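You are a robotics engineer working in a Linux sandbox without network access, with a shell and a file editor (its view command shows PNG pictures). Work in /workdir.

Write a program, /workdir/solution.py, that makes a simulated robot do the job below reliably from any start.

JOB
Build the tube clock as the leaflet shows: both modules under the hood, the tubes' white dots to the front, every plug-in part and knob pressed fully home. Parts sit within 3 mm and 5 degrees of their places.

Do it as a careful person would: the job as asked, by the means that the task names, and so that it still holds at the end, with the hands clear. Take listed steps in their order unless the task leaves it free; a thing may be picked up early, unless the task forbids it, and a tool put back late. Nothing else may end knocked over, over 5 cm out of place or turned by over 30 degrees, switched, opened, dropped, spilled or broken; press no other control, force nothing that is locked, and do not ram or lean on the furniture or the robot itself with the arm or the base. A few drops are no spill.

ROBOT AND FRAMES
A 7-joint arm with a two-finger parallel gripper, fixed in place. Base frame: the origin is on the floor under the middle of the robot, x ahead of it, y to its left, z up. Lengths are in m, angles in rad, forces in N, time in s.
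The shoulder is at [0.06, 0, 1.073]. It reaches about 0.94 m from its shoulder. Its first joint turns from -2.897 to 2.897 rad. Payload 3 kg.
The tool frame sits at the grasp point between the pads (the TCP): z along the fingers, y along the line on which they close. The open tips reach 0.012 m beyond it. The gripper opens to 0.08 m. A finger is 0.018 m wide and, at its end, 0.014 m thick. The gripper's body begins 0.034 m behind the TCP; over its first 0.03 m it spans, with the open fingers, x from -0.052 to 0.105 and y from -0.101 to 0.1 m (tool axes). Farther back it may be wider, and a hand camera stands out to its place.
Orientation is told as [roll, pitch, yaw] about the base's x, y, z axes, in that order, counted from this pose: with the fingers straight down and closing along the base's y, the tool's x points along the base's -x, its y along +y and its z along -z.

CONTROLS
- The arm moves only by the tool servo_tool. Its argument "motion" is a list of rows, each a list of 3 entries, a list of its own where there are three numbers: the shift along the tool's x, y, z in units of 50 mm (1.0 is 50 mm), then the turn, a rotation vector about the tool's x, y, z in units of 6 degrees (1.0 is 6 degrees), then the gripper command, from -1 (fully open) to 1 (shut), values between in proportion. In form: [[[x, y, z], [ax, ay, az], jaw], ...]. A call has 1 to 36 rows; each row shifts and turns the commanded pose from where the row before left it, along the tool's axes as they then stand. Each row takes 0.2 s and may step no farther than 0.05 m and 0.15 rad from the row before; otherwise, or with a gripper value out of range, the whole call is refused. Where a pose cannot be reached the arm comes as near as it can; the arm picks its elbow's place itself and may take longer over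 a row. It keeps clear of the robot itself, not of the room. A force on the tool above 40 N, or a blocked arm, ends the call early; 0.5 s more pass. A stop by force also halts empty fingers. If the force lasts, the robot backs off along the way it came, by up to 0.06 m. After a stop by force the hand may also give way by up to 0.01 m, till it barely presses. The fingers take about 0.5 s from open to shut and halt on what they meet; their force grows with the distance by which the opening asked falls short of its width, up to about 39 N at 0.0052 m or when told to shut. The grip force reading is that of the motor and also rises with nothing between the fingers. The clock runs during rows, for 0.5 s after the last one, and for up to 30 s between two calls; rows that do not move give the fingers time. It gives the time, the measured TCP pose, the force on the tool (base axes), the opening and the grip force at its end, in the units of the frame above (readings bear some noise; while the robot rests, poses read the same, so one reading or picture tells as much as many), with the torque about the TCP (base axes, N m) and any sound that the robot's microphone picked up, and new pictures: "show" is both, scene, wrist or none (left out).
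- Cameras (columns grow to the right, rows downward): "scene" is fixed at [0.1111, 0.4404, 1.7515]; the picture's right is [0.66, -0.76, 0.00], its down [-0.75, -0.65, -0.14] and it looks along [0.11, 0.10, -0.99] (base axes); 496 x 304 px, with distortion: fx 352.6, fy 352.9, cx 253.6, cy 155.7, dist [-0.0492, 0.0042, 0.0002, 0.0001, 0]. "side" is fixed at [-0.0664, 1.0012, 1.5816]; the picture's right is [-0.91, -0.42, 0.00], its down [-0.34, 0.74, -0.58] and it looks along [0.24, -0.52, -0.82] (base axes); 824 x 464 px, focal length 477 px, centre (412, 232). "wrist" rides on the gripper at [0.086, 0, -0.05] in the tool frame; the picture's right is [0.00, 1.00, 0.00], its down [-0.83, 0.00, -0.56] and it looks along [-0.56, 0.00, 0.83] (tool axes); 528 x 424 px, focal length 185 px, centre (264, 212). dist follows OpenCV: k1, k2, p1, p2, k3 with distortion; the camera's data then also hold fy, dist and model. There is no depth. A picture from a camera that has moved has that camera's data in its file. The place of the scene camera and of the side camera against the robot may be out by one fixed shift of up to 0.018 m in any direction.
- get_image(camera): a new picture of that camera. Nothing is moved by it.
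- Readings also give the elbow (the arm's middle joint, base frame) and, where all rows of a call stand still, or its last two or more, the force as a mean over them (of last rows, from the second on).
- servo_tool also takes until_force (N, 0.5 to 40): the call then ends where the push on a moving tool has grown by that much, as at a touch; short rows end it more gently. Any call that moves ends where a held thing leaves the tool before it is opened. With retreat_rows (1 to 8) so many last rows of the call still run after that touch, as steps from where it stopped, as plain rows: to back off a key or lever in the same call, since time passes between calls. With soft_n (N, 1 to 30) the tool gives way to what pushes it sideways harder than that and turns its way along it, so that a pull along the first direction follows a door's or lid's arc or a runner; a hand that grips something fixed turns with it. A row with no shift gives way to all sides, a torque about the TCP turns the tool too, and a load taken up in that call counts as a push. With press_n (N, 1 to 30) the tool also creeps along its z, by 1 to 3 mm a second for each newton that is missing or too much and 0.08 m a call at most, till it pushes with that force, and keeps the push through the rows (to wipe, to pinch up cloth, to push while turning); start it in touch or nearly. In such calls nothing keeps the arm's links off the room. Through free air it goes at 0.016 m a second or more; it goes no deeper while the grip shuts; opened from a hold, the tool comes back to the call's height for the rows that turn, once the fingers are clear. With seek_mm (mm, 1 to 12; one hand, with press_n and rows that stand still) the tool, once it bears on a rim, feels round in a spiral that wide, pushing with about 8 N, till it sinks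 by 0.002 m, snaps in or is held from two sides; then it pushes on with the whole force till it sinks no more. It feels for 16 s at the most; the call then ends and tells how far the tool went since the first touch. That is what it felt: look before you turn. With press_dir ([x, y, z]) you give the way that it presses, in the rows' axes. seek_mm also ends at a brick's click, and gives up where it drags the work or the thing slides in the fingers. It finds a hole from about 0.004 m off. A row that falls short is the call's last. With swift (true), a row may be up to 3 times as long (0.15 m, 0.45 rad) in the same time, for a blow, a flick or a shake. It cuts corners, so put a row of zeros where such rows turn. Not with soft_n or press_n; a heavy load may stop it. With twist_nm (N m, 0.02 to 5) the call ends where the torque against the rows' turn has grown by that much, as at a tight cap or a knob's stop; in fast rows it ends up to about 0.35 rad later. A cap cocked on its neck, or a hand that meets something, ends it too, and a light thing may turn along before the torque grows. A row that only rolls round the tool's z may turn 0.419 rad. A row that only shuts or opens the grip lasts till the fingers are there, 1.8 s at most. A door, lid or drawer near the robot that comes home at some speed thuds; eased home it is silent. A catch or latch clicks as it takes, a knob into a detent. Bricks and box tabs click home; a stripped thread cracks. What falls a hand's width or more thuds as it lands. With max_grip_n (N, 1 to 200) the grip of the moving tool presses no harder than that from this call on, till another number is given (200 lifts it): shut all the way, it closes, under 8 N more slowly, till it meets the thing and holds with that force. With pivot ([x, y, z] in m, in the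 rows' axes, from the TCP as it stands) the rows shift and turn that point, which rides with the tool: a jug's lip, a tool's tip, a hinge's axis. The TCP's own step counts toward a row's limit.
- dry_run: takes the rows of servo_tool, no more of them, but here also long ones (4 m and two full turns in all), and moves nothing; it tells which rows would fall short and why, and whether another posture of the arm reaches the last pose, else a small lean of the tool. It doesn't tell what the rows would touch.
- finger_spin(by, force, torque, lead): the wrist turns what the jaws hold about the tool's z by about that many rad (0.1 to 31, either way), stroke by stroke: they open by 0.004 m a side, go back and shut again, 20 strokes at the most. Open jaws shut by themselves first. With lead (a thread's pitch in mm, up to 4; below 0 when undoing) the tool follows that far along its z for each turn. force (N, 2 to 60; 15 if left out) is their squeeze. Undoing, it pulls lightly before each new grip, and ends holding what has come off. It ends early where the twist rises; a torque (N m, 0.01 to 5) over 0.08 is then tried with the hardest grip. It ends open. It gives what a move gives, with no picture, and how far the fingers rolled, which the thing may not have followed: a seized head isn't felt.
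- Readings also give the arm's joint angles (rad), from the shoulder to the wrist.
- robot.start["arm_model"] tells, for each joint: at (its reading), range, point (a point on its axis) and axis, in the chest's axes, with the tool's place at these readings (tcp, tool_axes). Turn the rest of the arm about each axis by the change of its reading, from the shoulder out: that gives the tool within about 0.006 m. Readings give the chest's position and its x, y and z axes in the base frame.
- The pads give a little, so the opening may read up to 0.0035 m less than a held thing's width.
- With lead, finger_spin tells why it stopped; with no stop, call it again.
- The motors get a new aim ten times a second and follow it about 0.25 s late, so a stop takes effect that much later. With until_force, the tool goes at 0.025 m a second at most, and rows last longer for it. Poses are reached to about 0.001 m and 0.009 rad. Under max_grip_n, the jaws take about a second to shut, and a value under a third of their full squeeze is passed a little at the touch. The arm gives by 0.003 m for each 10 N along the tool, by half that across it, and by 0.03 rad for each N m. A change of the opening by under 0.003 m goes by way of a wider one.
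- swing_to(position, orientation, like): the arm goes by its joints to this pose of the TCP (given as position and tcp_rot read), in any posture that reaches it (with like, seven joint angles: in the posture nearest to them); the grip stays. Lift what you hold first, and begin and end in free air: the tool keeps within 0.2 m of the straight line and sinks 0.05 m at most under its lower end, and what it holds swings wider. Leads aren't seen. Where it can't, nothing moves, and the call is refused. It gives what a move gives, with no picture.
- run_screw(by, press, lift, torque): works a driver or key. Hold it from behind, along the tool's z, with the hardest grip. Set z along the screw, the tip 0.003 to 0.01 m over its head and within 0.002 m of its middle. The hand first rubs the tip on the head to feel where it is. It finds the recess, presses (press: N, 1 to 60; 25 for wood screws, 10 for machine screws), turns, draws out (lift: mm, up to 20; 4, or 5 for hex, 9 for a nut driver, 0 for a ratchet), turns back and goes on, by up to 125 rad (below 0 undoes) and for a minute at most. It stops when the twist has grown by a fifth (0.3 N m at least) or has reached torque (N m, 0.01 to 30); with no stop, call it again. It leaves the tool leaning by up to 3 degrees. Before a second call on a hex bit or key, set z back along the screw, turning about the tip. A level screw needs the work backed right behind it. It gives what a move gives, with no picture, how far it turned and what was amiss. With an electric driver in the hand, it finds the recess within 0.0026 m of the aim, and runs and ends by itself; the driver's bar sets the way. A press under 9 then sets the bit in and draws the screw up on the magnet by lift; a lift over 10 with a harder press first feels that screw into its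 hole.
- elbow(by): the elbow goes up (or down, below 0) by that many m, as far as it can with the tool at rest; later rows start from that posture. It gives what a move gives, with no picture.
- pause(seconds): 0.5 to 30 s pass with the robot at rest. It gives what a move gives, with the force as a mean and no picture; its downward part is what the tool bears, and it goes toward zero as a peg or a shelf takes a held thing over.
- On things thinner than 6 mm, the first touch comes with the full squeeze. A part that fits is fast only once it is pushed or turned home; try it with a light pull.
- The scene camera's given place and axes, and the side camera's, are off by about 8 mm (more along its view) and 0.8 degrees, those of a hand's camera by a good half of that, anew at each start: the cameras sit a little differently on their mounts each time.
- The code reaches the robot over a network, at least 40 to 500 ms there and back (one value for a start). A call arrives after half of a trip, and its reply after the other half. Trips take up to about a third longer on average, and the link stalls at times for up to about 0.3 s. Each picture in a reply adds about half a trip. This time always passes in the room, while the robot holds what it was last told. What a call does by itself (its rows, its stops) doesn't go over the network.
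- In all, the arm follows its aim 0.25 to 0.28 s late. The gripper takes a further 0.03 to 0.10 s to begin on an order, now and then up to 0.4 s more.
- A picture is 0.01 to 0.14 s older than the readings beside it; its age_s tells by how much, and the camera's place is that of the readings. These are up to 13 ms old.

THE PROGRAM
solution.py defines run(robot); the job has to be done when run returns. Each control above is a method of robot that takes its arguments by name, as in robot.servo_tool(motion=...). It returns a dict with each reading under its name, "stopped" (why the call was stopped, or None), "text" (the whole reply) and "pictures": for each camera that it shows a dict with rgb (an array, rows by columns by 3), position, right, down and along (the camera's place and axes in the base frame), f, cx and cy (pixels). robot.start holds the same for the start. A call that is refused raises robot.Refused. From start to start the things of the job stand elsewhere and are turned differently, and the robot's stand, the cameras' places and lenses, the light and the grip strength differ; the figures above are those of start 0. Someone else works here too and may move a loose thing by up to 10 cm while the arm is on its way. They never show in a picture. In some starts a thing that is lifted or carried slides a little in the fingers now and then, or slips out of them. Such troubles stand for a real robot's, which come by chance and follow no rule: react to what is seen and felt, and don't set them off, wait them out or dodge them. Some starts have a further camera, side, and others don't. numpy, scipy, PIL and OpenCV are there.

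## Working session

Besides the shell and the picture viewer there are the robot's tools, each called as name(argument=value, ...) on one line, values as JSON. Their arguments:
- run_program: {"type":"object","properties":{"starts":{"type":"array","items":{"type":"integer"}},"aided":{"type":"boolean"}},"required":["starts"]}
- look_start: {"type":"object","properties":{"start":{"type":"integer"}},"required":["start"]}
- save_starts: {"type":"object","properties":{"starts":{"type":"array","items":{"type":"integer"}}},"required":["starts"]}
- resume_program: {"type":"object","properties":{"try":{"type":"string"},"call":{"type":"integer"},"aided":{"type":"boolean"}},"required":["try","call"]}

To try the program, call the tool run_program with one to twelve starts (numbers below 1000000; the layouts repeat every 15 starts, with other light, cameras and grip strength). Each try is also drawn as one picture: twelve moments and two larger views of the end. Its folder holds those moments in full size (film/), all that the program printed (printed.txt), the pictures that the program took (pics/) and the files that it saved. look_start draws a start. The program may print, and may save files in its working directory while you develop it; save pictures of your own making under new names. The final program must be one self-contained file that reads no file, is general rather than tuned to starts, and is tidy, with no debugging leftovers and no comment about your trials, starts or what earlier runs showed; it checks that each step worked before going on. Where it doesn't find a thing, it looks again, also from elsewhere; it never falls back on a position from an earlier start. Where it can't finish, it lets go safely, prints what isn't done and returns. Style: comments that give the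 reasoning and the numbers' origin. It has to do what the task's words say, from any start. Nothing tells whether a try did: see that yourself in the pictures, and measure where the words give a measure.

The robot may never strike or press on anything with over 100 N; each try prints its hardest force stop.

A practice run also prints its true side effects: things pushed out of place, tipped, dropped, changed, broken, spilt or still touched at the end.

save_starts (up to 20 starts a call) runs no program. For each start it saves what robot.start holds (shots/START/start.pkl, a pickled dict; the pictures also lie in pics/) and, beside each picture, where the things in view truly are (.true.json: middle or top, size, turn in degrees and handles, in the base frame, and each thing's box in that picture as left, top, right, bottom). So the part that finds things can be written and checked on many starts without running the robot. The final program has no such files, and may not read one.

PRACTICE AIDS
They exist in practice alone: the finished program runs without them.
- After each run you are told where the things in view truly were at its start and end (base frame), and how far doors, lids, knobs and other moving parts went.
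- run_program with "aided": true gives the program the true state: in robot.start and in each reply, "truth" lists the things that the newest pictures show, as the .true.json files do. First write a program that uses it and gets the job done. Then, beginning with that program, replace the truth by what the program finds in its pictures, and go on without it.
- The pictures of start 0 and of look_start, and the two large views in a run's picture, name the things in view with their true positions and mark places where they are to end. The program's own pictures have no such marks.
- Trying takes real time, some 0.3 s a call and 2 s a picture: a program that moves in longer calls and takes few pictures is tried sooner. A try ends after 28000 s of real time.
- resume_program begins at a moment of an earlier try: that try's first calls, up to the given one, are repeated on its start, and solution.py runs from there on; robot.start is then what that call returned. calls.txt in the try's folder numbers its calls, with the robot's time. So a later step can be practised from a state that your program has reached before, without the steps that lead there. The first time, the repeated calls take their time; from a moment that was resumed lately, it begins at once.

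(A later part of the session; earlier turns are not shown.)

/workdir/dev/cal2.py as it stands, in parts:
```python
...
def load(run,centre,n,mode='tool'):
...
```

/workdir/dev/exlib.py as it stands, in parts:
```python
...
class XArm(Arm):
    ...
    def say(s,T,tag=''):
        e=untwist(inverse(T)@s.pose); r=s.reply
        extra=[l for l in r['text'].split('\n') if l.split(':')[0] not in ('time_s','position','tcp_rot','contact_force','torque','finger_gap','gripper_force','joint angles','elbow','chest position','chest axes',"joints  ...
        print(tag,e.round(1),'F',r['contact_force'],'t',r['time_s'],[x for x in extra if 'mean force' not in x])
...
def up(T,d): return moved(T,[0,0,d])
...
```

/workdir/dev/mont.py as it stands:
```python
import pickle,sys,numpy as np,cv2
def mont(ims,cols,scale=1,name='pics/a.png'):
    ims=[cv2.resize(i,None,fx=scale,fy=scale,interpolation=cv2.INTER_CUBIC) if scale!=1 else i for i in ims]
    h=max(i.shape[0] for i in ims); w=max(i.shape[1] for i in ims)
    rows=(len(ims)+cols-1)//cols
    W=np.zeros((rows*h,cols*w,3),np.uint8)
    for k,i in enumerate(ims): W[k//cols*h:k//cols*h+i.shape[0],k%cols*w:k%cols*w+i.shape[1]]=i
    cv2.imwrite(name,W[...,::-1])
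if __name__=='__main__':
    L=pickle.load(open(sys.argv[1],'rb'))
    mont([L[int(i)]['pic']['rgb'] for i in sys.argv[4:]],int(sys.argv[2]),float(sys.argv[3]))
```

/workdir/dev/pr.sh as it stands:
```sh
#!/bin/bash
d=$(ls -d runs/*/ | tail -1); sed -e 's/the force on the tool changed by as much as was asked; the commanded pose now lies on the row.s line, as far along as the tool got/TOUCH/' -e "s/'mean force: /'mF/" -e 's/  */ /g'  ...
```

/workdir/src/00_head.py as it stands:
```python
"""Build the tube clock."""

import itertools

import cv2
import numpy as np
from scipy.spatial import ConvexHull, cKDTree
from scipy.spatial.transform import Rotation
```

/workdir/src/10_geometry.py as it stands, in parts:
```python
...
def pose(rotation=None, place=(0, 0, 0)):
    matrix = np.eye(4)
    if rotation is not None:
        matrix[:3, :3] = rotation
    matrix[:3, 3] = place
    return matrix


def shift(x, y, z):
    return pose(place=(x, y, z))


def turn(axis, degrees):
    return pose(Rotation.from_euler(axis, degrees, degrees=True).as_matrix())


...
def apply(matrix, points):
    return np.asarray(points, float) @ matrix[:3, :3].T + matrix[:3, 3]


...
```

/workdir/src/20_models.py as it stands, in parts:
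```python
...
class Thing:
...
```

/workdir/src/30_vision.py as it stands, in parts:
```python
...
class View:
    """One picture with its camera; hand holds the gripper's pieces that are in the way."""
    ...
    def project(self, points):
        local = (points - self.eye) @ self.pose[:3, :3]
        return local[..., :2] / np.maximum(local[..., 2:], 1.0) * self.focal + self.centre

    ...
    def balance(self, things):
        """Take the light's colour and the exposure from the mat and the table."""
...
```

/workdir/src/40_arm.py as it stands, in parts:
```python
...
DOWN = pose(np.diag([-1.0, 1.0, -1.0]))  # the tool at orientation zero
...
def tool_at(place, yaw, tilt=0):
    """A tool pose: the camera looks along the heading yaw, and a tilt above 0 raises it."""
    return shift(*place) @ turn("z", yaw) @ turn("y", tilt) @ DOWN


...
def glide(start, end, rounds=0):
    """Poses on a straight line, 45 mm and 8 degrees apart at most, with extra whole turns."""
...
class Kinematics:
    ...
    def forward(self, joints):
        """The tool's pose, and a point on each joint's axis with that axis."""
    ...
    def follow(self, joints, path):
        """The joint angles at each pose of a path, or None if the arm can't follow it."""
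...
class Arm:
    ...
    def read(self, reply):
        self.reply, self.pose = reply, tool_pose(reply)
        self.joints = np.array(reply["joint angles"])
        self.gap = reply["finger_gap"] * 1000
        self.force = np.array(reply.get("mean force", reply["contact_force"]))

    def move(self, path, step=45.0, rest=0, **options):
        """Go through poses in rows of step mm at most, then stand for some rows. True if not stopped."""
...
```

```bash
cd /workdir && dev/pr.sh 170 | head -90 | sed 's/stopped in row/sr/; s/the force on the tool changed by as much as was aske/TOUCH/'; tail -32 runs/010_start1/calls.txt | cut -c1-220 | head -14
```

```text
gap 22.9 [225.3 -80. 26.1]
blue yaw 4
 touch [-0.4 -0.1 -6.4 -0.1 0.3 3.8] F [ 0.8 -0.1 0.5] T [-0.03, -0.03, -0.01] None sr 5: TOUCH 27.8
 press 10 [ 0.2 -0.3 -5.3 -0. 0.2 3.7] F [-0.8 -2.3 8. ] T [0.01, 0.06, 0.03] None 29.6
 press 20 [ 0.7 -0.2 0.1 0.1 0.1 3.6] F [-0.4 -3. 15.3] T [-0.12, 0.11, 0.08] snap 31.5
 unload [ 0.7 -0.1 0. 0.3 0. 3.9] F [-0.8 -0.2 13.7] T [-0.08, 0.08, 0.09] None 33.0
 unload [ 0.7 -0.2 0. 0.2 0. 3.9] F [-0.6 1. 6.2] T [0.02, 0.0, 0.06] None 34.7
 pull [ 0.7 -0.2 0. 0.1 0. 3.9] F [0.6 1.4 3.8] T [-0.02, -0.04, 0.07] None 36.2
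 pull [ 0.8 -0.1 0. 0.2 -0.1 3.8] F [0.9 4.1 3. ] T [0.04, -0.06, 0.06] None 37.6
 pull [ 0.7 -0.1 0. 0.2 0. 3.9] F [2.6 3.4 1.2] T [0.04, -0.03, 0.04] None 39.1
 pull [ 0.7 -0.1 0. 0.2 0. 3.9] F [2.2 3.2 1.4] T [0.04, -0.05, 0.05] None 40.5
 back [ 0.8 0. 0. 0.2 -0.1 3.9] F [0.9 3.4 5.1] T [0.02, 0.01, 0.06] None 42.0
 truth [([0.281, 0.539, 0.786], -47.0, 0)]
gap 23.0 [-224.9 -81.1 26.1]
purple yaw 8
 touch [-0.1 -0.1 -6.7 0.4 0.3 7.9] F [-0.1 -0.9 0.5] T [-0.02, -0.02, -0.01] None sr 5: TOUCH 68.9
 press 5 [-0.1 -0.1 -6.2 0.4 0.3 7.9] F [-0.8 -1. 4.2] T [-0.06, 0.08, -0.06] None 70.8
 press 10 [ 0.1 0.2 -6. 0.5 0.1 7.8] F [-1.2 -1.2 9.2] T [0.0, 0.09, 0.07] None 72.7
 press 10 [ 0.1 0.2 -6. 0.5 0.1 7.8] F [-0.8 -0.6 9.5] T [0.0, 0.02, 0.09] None 74.5
 press 20 [ 0.3 0.4 -5.7 0.9 0.2 7.7] F [-2. -2.3 17.9] T [-0.03, 0.1, 0.12] None 76.4
 unload [ 0.5 0.3 -5.8 0.6 0. 7.9] F [ 2.1 1.7 12. ] T [0.05, 0.0, 0.07] None 77.9
 unload [ 0.4 0.4 -6. 0.7 0.2 7.9] F [5.2 2.8 5.3] T [0.06, -0.07, 0.06] None 79.4
 truth [([0.44, 0.38, 0.792], -51.0, 1)]
gap 57.7 [ 0.3 -70. 23.7]
hood yaw .4
 touch [-0.4 0.1 -0.3 -0. 0.2 0.3] F [-0.5 -0.3 0.3] T [-0.14, -0.11, 0.05] None sr 13: the force on the tool changed by as much as was ask 109.6
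 press 4 [-0.2 0.1 0. 0.1 0.2 0.3] F [-0.9 -0.6 2.3] T [-0.37, -0.36, -0.11] None 111.4
 press 8 [-0.2 0.5 0.2 0.2 -0.3 0.1] F [-0.9 -1.2 5.7] T [-0.41, -0.43, 0.05] None 113.3
 press 8 [-0.1 0.1 0.2 0.1 -0.7 0.3] F [-0.6 -0.9 6.5] T [-0.55, -0.38, 0.07] None 115.2
 unload [ 0. 0.2 0.2 0. -0.6 0.3] F [1.1 0.8 4.2] T [-0.41, -0.27, 0.16] None 116.5
 unload [ 0.3 0.5 0.2 0. -0.6 0.2] F [1.2 1.4 2.6] T [-0.46, -0.33, 0.22] None 117.7
 truth [([0.361, 0.46, 0.788], -45.0, 0)]
lamp, 130 deg off
gap 11.2 [-295.5 14.5 42. ]
UNREACHABLE [361. 460. 939. 133. 122. 0.] [ 1.57 0.44 -0.1 1.86 0.06 0.84 -0.15]
 touch [-4.000e-01 -9.000e-01 -8.400e+00 0.000e+00 -1.000e-01 -1.297e+02] F [ 0.1 -0.9 1.9] T [-0.01, -0.04, 0.02] None sr 4: the force on the tool changed by
 turn [-2.000e-01 -2.000e-01 -8.100e+00 1.000e-01 1.000e-01 -1.178e+02] F [-0.2 -0.9 2.8] T [-0.02, 0.03, -0.05] None 158.3
 turn [-1.000e-01 -1.000e-01 -7.900e+00 2.000e-01 -0.000e+00 -1.058e+02] F [ 0.1 -0.1 3.2] T [-0.05, -0.02, -0.01] None 159.6
 turn [ -0.1 -0. -7.7 0.1 0. -93.6] F [ 0.5 -0.2 5.1] T [0.0, -0.03, 0.02] None 160.8
 turn [ 0. -0.1 -7.8 0.2 0. -81.6] F [0. 0. 2.9] T [0.01, 0.02, 0.0] None 162.1
 turn [ 0.1 -0.2 -7.8 0.1 0.1 -69.9] F [ 0.3 -0.1 3.9] T [-0.03, -0.01, 0.02] None 163.4
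 turn [ 0.6 -0.5 -7.8 0. 0. -57.6] F [-0.2 -0.6 3.8] T [-0.05, 0.02, -0.04] None 164.7
 turn [ 0.6 -0.5 -7.8 0. 0. -45.8] F [ 0. -0.6 5.1] T [-0.04, 0.0, 0.01] None 165.9
 turn [ 0.7 -0.4 -7.7 0. 0. -33.8] F [ 1.3 -1.1 2.4] T [-0.07, -0.02, 0.03] None 167.3
 turn [ 0.5 -0.3 -7.1 0. 0.1 -21.9] F [0.8 0.2 3.3] T [-0.01, -0.01, -0.02] None 168.6
 turn [ 0.5 -0.2 -6.8 0. 0.2 -9.6] F [ 1.8 -0.5 3.1] T [-0.03, -0.04, 0.02] None 169.8
 turn [ 0.5 0.1 -6. -0. 0.2 2.1] F [-0.4 -0.8 3.2] T [0.01, 0.03, 0.01] None 171.1
 turn [ 0.6 0.2 -5.8 -0. 0.2 14.5] F [ 1.3 -2.3 5.7] T [-0.12, -0.04, 0.03] None 172.4
 turn [ 0.6 0.2 -5.6 0. 0. 23.1] F [1.1 0.6 0.7] T [0.03, -0.06, 0.1] None sr 3: the torque grew by the amount asked; the commanded p 173.8
 turn [ 0.6 0.2 -5.5 0.1 0. 35. ] F [-0.7 -1.1 4.7] T [-0.06, 0.04, 0.09] None 175.0
 press 10 [ 0.4 0.2 -5.1 0.3 -0. 35. ] F [-0.5 -1.6 9.2] T [-0.06, -0.01, 0.12] None 176.9
 press 20 [ 0.7 0.2 -3.4 0.4 -0.2 34.9] F [-2. -2.6 17.6] T [-0.06, 0.05, 0.13] None 178.8
 unload [ 0.3 0.2 -2.4 0.4 -0.4 35.1] F [-0.1 1.1 10. ] T [0.09, -0.03, 0.15] None 180.3
 unload [ 0.6 0.6 -2.1 0.3 -0.3 35.1] F [1.6 3.6 3.4] T [0.12, 0.02, 0.14] None 181.8
 truth [([0.361, 0.46, 0.828], -54.0, 0)]
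gap 18.1 [-229.6 69.9 47. ]
tube yaw 5
 touch [-0.1 -0.1 -7.4 -0.2 0.1 5.2] F [-1.2 -0.5 0.1] T [-0.03, -0.02, -0.01] None sr 4: TOUCH 206.6
 press 5 [-0. -0.2 -7.1 -0.2 -0. 5.1] F [-0.6 -1.5 4.4] T [-0.06, 0.03, 0.0] None 208.4
 press 10 [ 0.3 -0. -7.1 0. 0. 5.1] F [-0.9 -2.1 9.2] T [-0.1, 0.01, 0.08] None 210.3
 press 20 [ 0.3 -0.2 -4. 0.2 0. 5. ] F [-0.5 -3.3 17. ] T [-0.11, 0.02, 0.12] None 212.2
 unload [ 0.6 0. -3.4 0.2 -0.2 5.1] F [-0.2 0.9 10.7] T [0.07, 0.0, 0.09] None 213.7
 unload [ 0.7 0.4 -3.3 0.4 -0.3 5.1] F [2.6 5.4 2. ] T [0.19, -0.09, 0.1] None 215.2
 pull [ 0.6 0.3 -3.3 0.3 -0. 5.1] F [2.6 2.8 2.9] T [0.12, -0.11, 0.1] None 216.6
 pull [ 0.6 0.3 -3.3 0.3 -0. 5.1] F [3. 2.9 1.1] T [0.11, -0.12, 0.11] None 218.1
 pull [ 0.6 0.5 -3.3 0.3 -0. 5.1] F [ 3.4 3.6 -1.7] T [0.14, -0.1, 0.09] None 219.6
 pull [ 0.6 0.5 -3.3 0.3 -0. 5.2] F [ 3.3 3.4 -1.5] T [0.17, -0.12, 0.12] None 221.1
 pull [ 0.6 0.6 -3.3 0.3 -0. 5.2] F [ 3.3 4.4 -3.5] T [0.21, -0.12, 0.08] None 222.6
 pull [ 0.7 0.7 -3.3 0.3 -0. 5.2] F [ 3.4 4. -3.2] T [0.2, -0.17, 0.1] None 224.1
 pull [ 0.5 1.6 -3.3 0.1 -0.1 5.1] F [ 2.5 3.7 -5. ] T [0.16, -0.14, 0.12] None 225.5
 pull [ 0.8 2.3 -3.4 -0.1 -0.1 5. ] F [ 0.2 3.5 -6.7] T [0.15, -0.03, 0.11] None 227.0
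 back [ 0.6 2.2 -3.4 -0.2 -0. 5.1] F [-1.2 -1.3 4.3] T [-0.07, 0.03, 0.13] None 228.5
 truth [([0.156, 0.679, 0.786], -45.0, 0), ([0.335, 0.482, 0.833], -47.0, 0), ([0.53, 0.304, 0.786], -45.0, 0), ([0.58, 0.254, 0.786], -45.0, 0)]
gap 18.2 [-300.3 69.9 46.8]
tube yaw 10
 touch [-0.3 1.8 -7.6 0. 0. -9.9] F [-1.5 -2.1 0.2] T [-0.08, 0.1, 0.0] None sr 3: TOUCH 255.1
 press 5 [ 0.1 2.2 -6.9 0.3 0.1 -9.9] F [-1.6 -2.1 3.7] T [-0.02, 0.01, -0.01] None 256.9
 press 10 [ 0. 2.2 -6.6 0.3 0.1 -9.8] F [-1.2 -2.4 9.1] T [-0.13, 0.02, -0.04] None 258.8
 press 10 [ 0. 2.4 -6.5 0.5 0.1 -9.8] F [ 0. -1.4 9.2] T [-0.07, 0.0, -0.08] None 260.7
 press 20 [-0.1 2.5 -6.1 0.8 -0.1 -9.7] F [-1.4 -2.4 18.4] T [-0.1, 0.05, -0.12] None 262.6
 unload [ 0.1 2.7 -6.2 0.8 -0.2 -9.9] F [-0.6 1. 12.3] T [0.01, -0.03, -0.08] None 264.1
 unload [ 0.2 2.5 -6.4 0.7 -0.2 -10. ] F [-0.7 1.5 7.3] T [0.07, 0.0, -0.08] None 265.5
 truth [([0.307, 0.509, 0.838], -35.0, 2), ([0.335, 0.482, 0.833], -47.0, 0), ([0.53, 0.304, 0.786], -45.0, 0), ([0.58, 0.254, 0.786], -45.0, 0)]
gap 19.5 [269.8 -21. 14.3]
knob yaw 37
 touch [ 0. -0.2 -9.5 -0.4 0.1 0.1] F [-0.1 -0.2 0.1] T [0.0, -0.03, -0.03] None sr 4: TOUCH 294.0
 press 10 [ 0.2 0.5 -0.1 -0.2 -0. 0.1] F [-1.9 -2. 6.1] T [0.0, -0.01, 0.04] snap 295.9
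 press 20 [ 0.2 0.6 -0.1 0.1 0. 0. ] F [-1.9 -1.6 17.6] T [-0.01, 0.05, -0.01] None 297.8
 unload [ 0.2 0.7 -0.1 0.3 0. 0. ] F [ 1.9 2.8 10.1] T [-0.01, -0.02, -0.01] None 299.2
 unload [ 0.2 0.7 -0.1 0.2 0. 0. ] F [2.3 2.5 4.1] T [0.05, -0.06, -0.01] None 300.7
211 291.5 s servo_tool
212 292.4 s servo_tool
213 294.0 s servo_tool
214 295.9 s servo_tool
215 297.8 s servo_tool
216 299.2 s servo_tool
217 300.7 s servo_tool
218 302.4 s servo_tool
219 303.4 s servo_tool
220 304.3 s servo_tool
221 305.7 s servo_tool
222 309.9 s servo_tool
223 311.8 s servo_tool
224 312.9 s servo_tool
```

```bash
cd /workdir && grep -v "servo_tool$" runs/010_start1/calls.txt | cut -c1-200 | head -30; ls runs/010_start1; python3 -c "
import pickle,numpy as np
np.set_printoptions(precision=3,suppress=True,linewidth=160)
s=pickle.load(open('shots/1/start.pkl','rb')); m=s['arm_model']
for k,v in m.items(): print(k,np.array(v).tolist() if not isinstance(v,str) else v)
print([k for k in s])
print(s['text'][:1500])
print({k:v for k,v in s['pictures']['scene'].items() if k!='rgb'})
"
```

```text
225 313.1 s get_image
229 317.6 s get_image
233 321.8 s get_image
237 325.9 s get_image
241 335.6 s get_image
calls.txt
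film
film.png
klog.pkl
log.pkl
pics
printed.txt
solution.py
at [0.91333, -0.04695, 0.01204, 2.20924, 0.0007, 0.9793, 0.92502]
range [[-2.86234, 2.86234], [-1.72788, 1.72788], [-2.86234, 2.86234], [0.10472, 3.03687], [-2.86234, 2.86234], [-0.57596, 3.12414], [-3.64774, 2.07694]]
point [[0.06, 0.0, 0.0], [0.06, 0.0, 0.0], [0.0509, -0.0118, 0.3157], [0.1005, 0.0541, 0.3195], [0.32, 0.3454, 0.1739], [0.32, 0.3454, 0.1739], [0.373, 0.4157, 0.0669]]
axis [[0.0, 0.0, 1.0], [-0.7915, 0.6111, 0.0], [-0.0287, -0.0372, 0.9989], [-0.7988, 0.6015, -0.0006], [0.4996, 0.663, -0.5575], [-0.7986, 0.6018, 0.0], [0.0001, 0.0001, -1.0]]
slides [False, False, False, False, False, False, False]
tcp [0.373, 0.4157, -0.0331]
tool_axes [[-1.0, -0.0001, -0.0001], [-0.0001, 1.0, 0.0001], [0.0001, 0.0001, -1.0]]
['stopped', 'text', 'time_s', 'position', 'tcp_rot', 'contact_force', 'torque', 'finger_gap', 'gripper_force', 'joint angles', 'elbow', 'chest position', 'chest axes', 'pictures', 'arm_model']
time_s: 0.0
position: [0.373, 0.4157, 1.0398]
tcp_rot: [0.0, 0.0, 0.0]
contact_force: [0.7, -0.1, -0.3]
torque: [-0.05, -0.01, 0.03]
finger_gap: 0.0799
gripper_force: 0.1
joint angles: [0.913, -0.047, 0.012, 2.21, 0.0, 0.979, 0.925]
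elbow: [0.1007, 0.0539, 1.3941]
chest position: [0.0001, -0.0, 1.0729]
chest axes: [[1.0, 0.0, 0.0], [0.0, 1.0, 0.0], [0.0, 0.0, 1.0]]
{'position': array([0.217, 0.227, 1.762]), 'right': array([ 0.747, -0.664,  0.   ]), 'down': array([-0.653, -0.734, -0.186]), 'along': array([ 0.123,  0.139, -0.983]), 'f': 355.7, 'cx': 253.6, 'cy': 155.7, 'fy': 356.0, 'dist': array([-0.049,  0.004,  0.   ,  0.   ,  0.   ]), 'model': 'radial', 'age_s': 0.095}
```

```bash
cd /workdir && python3 -c "
import pickle,numpy as np,sys
sys.path.insert(0,'dev')
from mont import mont
L=pickle.load(open('runs/010_start1/log.pkl','rb'))
S=[l for l in L if l['tag']=='side']
print(len(S))
from core import *
ims=[]
for l in S:
    v=View(l['pic']); c=np.round(v.project(apply(l['T'],[0,0,-50]))).astype(int)
    ims.append(l['pic']['rgb'][max(0,c[1]-90):c[1]+90,max(0,c[0]-90):c[0]+90])
mont(ims,5,1.4)
"
```

```text
5
```

View /workdir/pics/a.png

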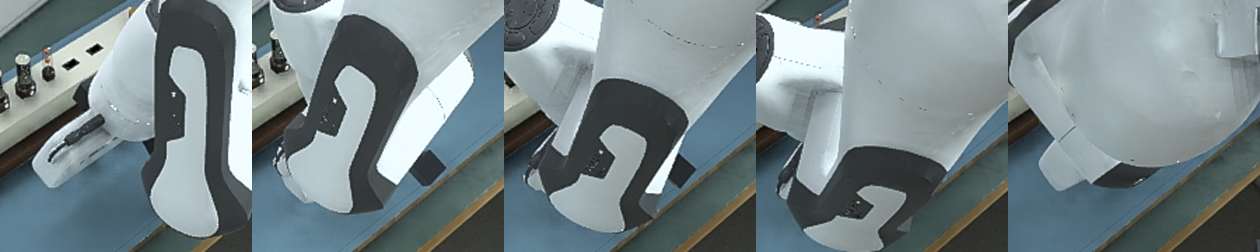

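```bash
cd /workdir
cat > dev/ex7.py <<'EOF'
def run(robot):
    a=XArm(robot); M=pose(place=(318.2,417.2,750))@turn('z',-45); K=a.kinematics
    def tool(u,v,z,yaw=0,tilt=0): return M@tool_at((u,v,z),90+yaw,tilt)
    def ik(T):
        az=np.arctan2(T[1,3],T[0,3]-60); best=None
        for q7 in (-2.5,-.8,1):
            q=np.array([az,.4,0,1.8,0,1,q7]); S=K.forward(q)[0]
            r=K.follow(q,glide(S,T))
            if r is not None: return r[-1]
    def swing(T):
        q=ik(T); q0=a.joints; t0=a.reply['time_s']
        if q is None: print('no ik'); return
        rot=Rotation.from_matrix((T@DOWN)[:3,:3]).as_euler('xyz')
        try: a.read(robot.swing_to(position=(T[:3,3]/1000).tolist(),orientation=rot.tolist(),like=q.tolist()))
        except robot.Refused as e: print('refused',e); return
        z=[K.forward(q0+(a.joints-q0)*s)[0][:3,3] for s in np.linspace(0,1,21)]
        print('dq',(a.joints-q0).round(2),'dt',round(a.reply['time_s']-t0,1),'vs like',(a.joints-q).round(2),'zmin',np.min(z,0)[2].round()); a.say(T)
        a.aim=T; a.move([],rest=1); a.say(T,'  still')
        a.move([up(T,-10)]); a.say(up(T,-10),'  down')
    swing(tool(-300,0,250,-60))
    swing(tool(300,0,250,170))
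    swing(tool(280,0,250,150))
    swing(tool(0,-50,250,90,60))
    swing(tool(0,-50,250,-90,60))
    swing(tool(-300,70,180,90,-25))
    swing(tool(200,-70,180,0))
EOF
cat src/00_head.py src/10_geometry.py src/40_arm.py dev/exlib.py dev/ex7.py > solution.py
```

```text
(no output)
```

run_program(starts=[1])

```text
start 1: the program ran to its end; ended at 37 s after 21 calls; force stops 0; side effects: none; picture: runs/011_start1/film.png
truly, at the start (base frame, m): clock hood middle [0.269, 0.368, 0.766], turned -45.0 degrees; blue power module middle [0.417, 0.198, 0.762], turned -45.0 degrees; purple timer module middle [0.099, 0.516, 0.762], turned -45.0 degrees; number tube middle [0.156, 0.679, 0.786], turned -45.0 degrees; number tube middle [0.205, 0.629, 0.786], turned -45.0 degrees; number tube middle [0.53, 0.304, 0.786], turned -45.0 degrees; number tube middle [0.58, 0.255, 0.786], turned -45.0 degrees; colon lamp middle [0.12, 0.637, 0.779], turned -89.0 degrees; brass knob middle [0.092, 0.615, 0.758], turned -45.0 degrees; brass knob middle [0.495, 0.212, 0.758], turned -45.0 degrees; clock base middle [0.361, 0.46, 0.783], turned -45.0 degrees; clock board middle [0.318, 0.417, 0.75], turned -45.0 degrees; clock leaflet middle [0.632, 0.564, 0.873], turned -35.0 degrees
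truly, at the end (base frame, m): clock hood middle [0.269, 0.368, 0.766], turned -45.0 degrees; blue power module middle [0.417, 0.198, 0.762], turned -45.0 degrees; purple timer module middle [0.099, 0.516, 0.762], turned -45.0 degrees; number tube middle [0.156, 0.679, 0.786], turned -45.0 degrees; number tube middle [0.205, 0.629, 0.786], turned -45.0 degrees; number tube middle [0.53, 0.304, 0.786], turned -45.0 degrees; number tube middle [0.58, 0.255, 0.786], turned -45.0 degrees; colon lamp middle [0.12, 0.637, 0.779], turned -89.0 degrees; brass knob middle [0.092, 0.615, 0.758], turned -45.0 degrees; brass knob middle [0.495, 0.212, 0.758], turned -45.0 degrees; clock board middle [0.318, 0.417, 0.75], turned -45.0 degrees; clock base middle [0.361, 0.46, 0.783], turned -45.0 degrees; clock leaflet middle [0.632, 0.564, 0.873], turned -35.0 degrees
dq [ 0.92  0.39 -0.38 -0.38  0.14  0.03  0.74] dt 2.4 vs like [ 0.02  0.01 -0.03 -0.01  0.01  0.01 -0.  ] zmin 1000.0
 [-0.   0.4  0.   0.2 -0.1  0. ] F [0.0, 0.5, -0.1] t 2.4 []
  still [-0.3  0.2  0.   0.2  0.   0. ] F [0.2, -0.7, 0.3] t 3.2 []
  down [-0.3  0.2  0.   0.2  0.   0. ] F [0.4, 0.6, 0.0] t 4.1 []
dq [-1.23 -0.37  0.18  0.45 -0.15 -0.11 -5.  ] dt 7.6 vs like [ 0.26 -0.   -0.26  0.   -0.   -0.    0.  ] zmin 990.0
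 [-0.3 -0.5  0.   0.1  0.2  0.1] F [-0.5, 0.1, 0.0] t 11.7 []
  still [-0.2 -0.4  0.1  0.1  0.2  0.1] F [0.3, -0.8, -0.2] t 12.6 []
  down [ 0.1 -0.2 -0.3  0.1  0.2  0.1] F [-0.3, 0.9, 0.7] t 13.4 []
dq [ 0.01 -0.04  0.03  0.01 -0.01  0.02  0.39] dt 1.4 vs like [ 0.2  -0.   -0.2   0.   -0.01 -0.    0.  ] zmin 990.0
 [-0.1  0.2 -0.2  0.   0.2 -0.2] F [0.1, 0.2, 0.4] t 14.8 []
  still [-0.3  0.3 -0.3 -0.   0.2  0. ] F [-0.1, 0.6, -0.3] t 15.7 []
  down [ 0.2  0.3 -0.6 -0.   0.2  0. ] F [0.1, 0.2, 0.0] t 16.6 []
dq [ 0.85  0.15  0.08 -0.1  -0.79  0.72  2.32] dt 4.0 vs like [-0.05  0.    0.05 -0.   -0.    0.01  0.  ] zmin 967.0
 [ 0.3  0.2  0.3 -0.  -0.1 -0.1] F [0.4, -0.1, -0.5] t 20.6 []
  still [-0.3 -0.5  0.2 -0.1 -0.1  0. ] F [0.0, -0.4, -0.1] t 21.5 []
  down [-0.6 -0.2  0.2 -0.1 -0.   0. ] F [0.5, 0.0, -0.1] t 22.4 []
dq [-0.63 -0.24 -0.06  0.29  1.93 -0.31  1.39] dt 3.4 vs like [-0.02  0.    0.02 -0.   -0.    0.    0.  ] zmin 942.0
 [-0.  -0.3 -0.2  0.1 -0.2  0.1] F [0.3, 0.2, -0.6] t 25.8 []
  still [-0.  -0.3 -0.1  0.2 -0.2 -0. ] F [0.1, 0.0, -0.4] t 26.7 []
  down [ 0.6  0.1  0.6  0.2 -0.1 -0.1] F [0.1, -0.2, 0.1] t 27.6 []
dq [ 0.53  0.55  0.16 -0.68 -0.56 -0.57 -2.16] dt 3.7 vs like [-0.06 -0.    0.07  0.01 -0.04 -0.02  0.03] zmin 931.0
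 [-0.3  0.3  0.   0.   0.   0. ] F [-0.1, 0.0, 0.3] t 31.3 []
  still [-0.   0.3  0.1 -0.1  0.   0.1] F [0.3, -0.1, -0.7] t 32.2 []
  down [ 0.1  0.1 -0.3  0.   0.   0.1] F [-0.4, 0.1, 0.1] t 33.1 []
dq [-0.56 -0.65 -0.26  0.82 -0.65  0.    1.26] dt 2.5 vs like [ 0.09 -0.   -0.09  0.   -0.03  0.    0.02] zmin 920.0
 [ 0.4 -0.3  0.2  0.   0.   0.3] F [-0.1, -0.4, -0.9] t 35.6 []
  still [-0.1 -0.   0.1 -0.   0.1  0.2] F [0.0, 0.1, -0.2] t 36.5 []
  down [ 0.6 -0.   0.1 -0.   0.1  0.2] F [-0.6, -0.3, 0.1] t 37.4 []
```

```bash
cd /workdir
cat > dev/t.py <<'EOF'
from cal2 import *
ims=[]
for n in (1,7,14):
    s=pickle.load(open(f'shots/{n}/start.pkl','rb'))
    th=[t for f in glob.glob(f'shots/{n}/pics/*.true.json') for t in json.load(open(f))['things'] if 'leaflet' in t['name']][0]
    T=pose(place=np.array(th['centre'])*1000)@turn('z',th['yaw']); h=np.array(th['size'])*500; print(th)
    v=View(s['pictures']['side']); im=s['pictures']['side']['rgb'].copy()
    P=np.array(list(itertools.product(*[(-x,x) for x in h]))); px=v.project(apply(T,P))
    for i in range(8):
        for j in range(i):
            if np.count_nonzero(P[i]!=P[j])==1: cv2.line(im,tuple(px[i].round().astype(int)),tuple(px[j].round().astype(int)),(255,0,0),1)
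    c=v.project(T[:3,3]).astype(int); x0=np.clip(c[0]-190,0,824-380); ims.append(im[:,x0:x0+380])
mont(ims,3)
EOF
python3 dev/t.py
```

```text
{'name': 'clock leaflet', 'centre': [0.632, 0.564, 0.873], 'size': [0.42, 0.193, 0.265], 'yaw': -35.0, 'tilt': 0, 'foot_top_z': [0.74, 1.005], 'box': [247, 161, 528, 379]}
{'name': 'clock leaflet', 'centre': [0.571, 0.577, 0.873], 'size': [0.42, 0.193, 0.265], 'yaw': -44.0, 'tilt': 0, 'foot_top_z': [0.74, 1.005], 'box': [275, 208, 528, 386]}
{'name': 'clock leaflet', 'centre': [0.474, 0.658, 0.873], 'size': [0.42, 0.193, 0.265], 'yaw': -53.0, 'tilt': 0, 'foot_top_z': [0.74, 1.005], 'box': [263, 94, 528, 372]}
```

View /workdir/pics/a.png

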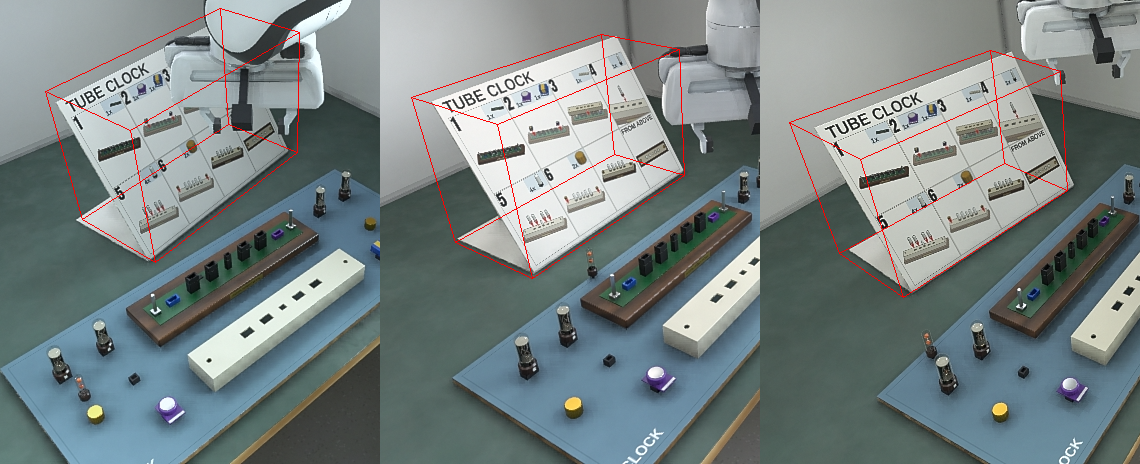

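```bash
cd /workdir && cat > dev/t.py <<'EOF'
from cal2 import *
import os
for n in sorted(map(int,os.listdir('shots'))):
    s=pickle.load(open(f'shots/{n}/start.pkl','rb'))
    h=[t for f in glob.glob(f'shots/{n}/pics/*.true.json') for t in json.load(open(f))['things'] if 'hood' in t['name']][0]
    M=pose(place=(h['centre'][0]*1000,h['centre'][1]*1000,750))@turn('z',-45)@shift(0,70,0)
    out=[]
    for k,p in s['pictures'].items():
        v=View(p); v.balance([Thing(TABLE,M),Thing(MAT,M),Thing(HOOD,M@shift(0,-70,0))])
        out.append(f"{k[:2]} {p['rgb'].shape[1]} f{p['f']:.0f} {p.get('model','')} {np.round(p['dist'][0],2) if 'dist' in p else ''} g{v.gain.mean():.2f} {np.log(v.gain/v.gain[1])[[0,2]].round(2)}")
    print(n,' | '.join(out))
EOF
python3 dev/t.py
```

```text
0 sc 496 f353 radial -0.05 g0.88 [ 0.05 -0.03] | wr 528 f185   g0.73 [ 0.01 -0.04] | si 824 f477   g0.71 [ 0.03 -0.03]
1 sc 496 f356 radial -0.05 g1.08 [ 0.08 -0.14] | wr 528 f185   g1.01 [ 0.08 -0.03] | si 824 f610   g0.96 [ 0.11 -0.04]
2 sc 496 f394 radial -0.05 g1.20 [ 0.08 -0.09] | wr 528 f185   g1.08 [ 0.13 -0.07] | si 824 f522   g1.20 [-0.01 -0.03]
3 sc 496 f394 radial -0.05 g1.09 [ 0.09 -0.07] | wr 528 f185   g1.18 [ 0.08 -0.06] | si 824 f637   g1.15 [ 0.09 -0.08]
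4 sc 496 f394 radial -0.05 g1.09 [ 0.1  -0.09] | wr 528 f185   g0.99 [ 0.03 -0.07] | si 824 f637   g1.07 [ 0.09 -0.08]
5 sc 496 f374 radial -0.05 g0.59 [ 0.25 -0.2 ] | wr 528 f185   g0.72 [ 0.1  -0.08] | si 824 f548   g0.72 [ 0.07 -0.06]
6 sc 496 f266 radial -0.05 g0.68 [ 0.16 -0.12] | wr 528 f185   g0.58 [ 0.11 -0.12] | si 824 f637   g0.77 [ 0.08 -0.12]
7 sc 496 f336 radial -0.05 g1.07 [ 0.08 -0.08] | wr 528 f185   g0.87 [ 0.05 -0.05] | si 824 f596   g1.02 [ 0.1  -0.08]
8 sc 496 f394 radial -0.05 g0.78 [ 0.12 -0.12] | wr 528 f185   g0.87 [ 0.04 -0.09] | si 824 f637   g0.84 [ 0.13 -0.13]
9 sc 496 f394 radial -0.05 g0.68 [ 0.03 -0.01] | wr 528 f185   g0.65 [ 0.07 -0.02] | si 824 f542   g0.68 [ 0.07 -0.04]
10 sc 496 f324 radial -0.05 g1.01 [ 0.14 -0.08] | wr 528 f185   g1.03 [ 0.05 -0.06] | si 824 f525   g1.14 [ 0.08 -0.06]
11 sc 496 f341 radial -0.05 g0.71 [ 0.11 -0.06] | wr 528 f185   g0.78 [ 0.09 -0.06] | si 824 f637   g0.70 [ 0.06 -0.07]
12 sc 496 f266 radial -0.05 g0.78 [ 0.06 -0.05] | wr 528 f185   g0.75 [ 0.16 -0.1 ] | si 824 f637   g0.85 [ 0.1  -0.06]
13 sc 496 f329 radial -0.05 g0.88 [ 0.13 -0.04] | wr 528 f185   g1.03 [ 0.03 -0.01] | si 824 f588   g0.90 [ 0.09 -0.02]
14 sc 496 f325 radial -0.05 g0.78 [ 0.1  -0.09] | wr 528 f185   g0.79 [ 0.12 -0.1 ] | si 824 f550   g0.87 [ 0.12 -0.11]
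15 sc 496 f350 radial -0.05 g0.76 [ 0.08 -0.04] | wr 528 f185   g0.70 [ 0.25 -0.1 ] | si 824 f440   g0.76 [ 0.06 -0.01]
16 sc 496 f337 radial -0.05 g0.69 [ 0.12 -0.06] | wr 528 f185   g0.90 [ 0.09 -0.12] | si 824 f484   g0.92 [ 0.09 -0.04]
19 sc 496 f361 radial -0.05 g0.87 [ 0.06 -0.11] | wr 528 f185   g0.84 [ 0.06 -0.08] | si 824 f637   g0.77 [ 0.11 -0.09]
23 sc 496 f335 radial -0.05 g0.71 [ 0.18 -0.09] | wr 528 f185   g0.75 [ 0.14 -0.09] | si 824 f637   g0.75 [ 0.15 -0.13]
30 sc 496 f322 radial -0.05 g1.01 [ 0.06 -0.04] | wr 528 f185   g0.86 [ 0.09 -0.03] | si 824 f637   g1.13 [ 0.05 -0.02]
34 sc 496 f368 radial -0.05 g0.91 [ 0.06 -0.09] | wr 528 f185   g0.83 [ 0.15 -0.16] | si 824 f637   g0.92 [ 0.12 -0.07]
1004 sc 496 f320 radial -0.05 g0.80 [ 0.11 -0.1 ] | wr 528 f185   g0.71 [ 0.16 -0.08] | si 824 f568   g0.84 [ 0.03 -0.07]
1013 sc 496 f334 radial -0.05 g0.81 [ 0.17 -0.03] | wr 528 f185   g0.97 [ 0.05 -0.04] | si 824 f479   g0.89 [ 0.11 -0.08]
50008 sc 496 f394 radial -0.05 g0.79 [ 0.12 -0.14] | wr 528 f185   g0.96 [ 0.12 -0.11] | si 824 f637   g0.79 [ 0.1  -0.14]
77777 sc 496 f394 radial -0.05 g0.78 [ 0.07 -0.05] | wr 528 f185   g0.81 [ 0.19 -0.03] | si 824 f552   g1.04 [ 0.07 -0.06]
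123456 sc 496 f394 radial -0.05 g0.81 [ 0.07 -0.05] | wr 528 f185   g0.81 [ 0.11 -0.12] | si 824 f490   g0.91 [ 0.02 -0.02]
999999 sc 496 f275 radial -0.05 g0.80 [ 0.13 -0.09] | wr 528 f185   g0.97 [ 0.09 -0.1 ] | si 824 f637   g1.02 [ 0.08 -0.09]
```

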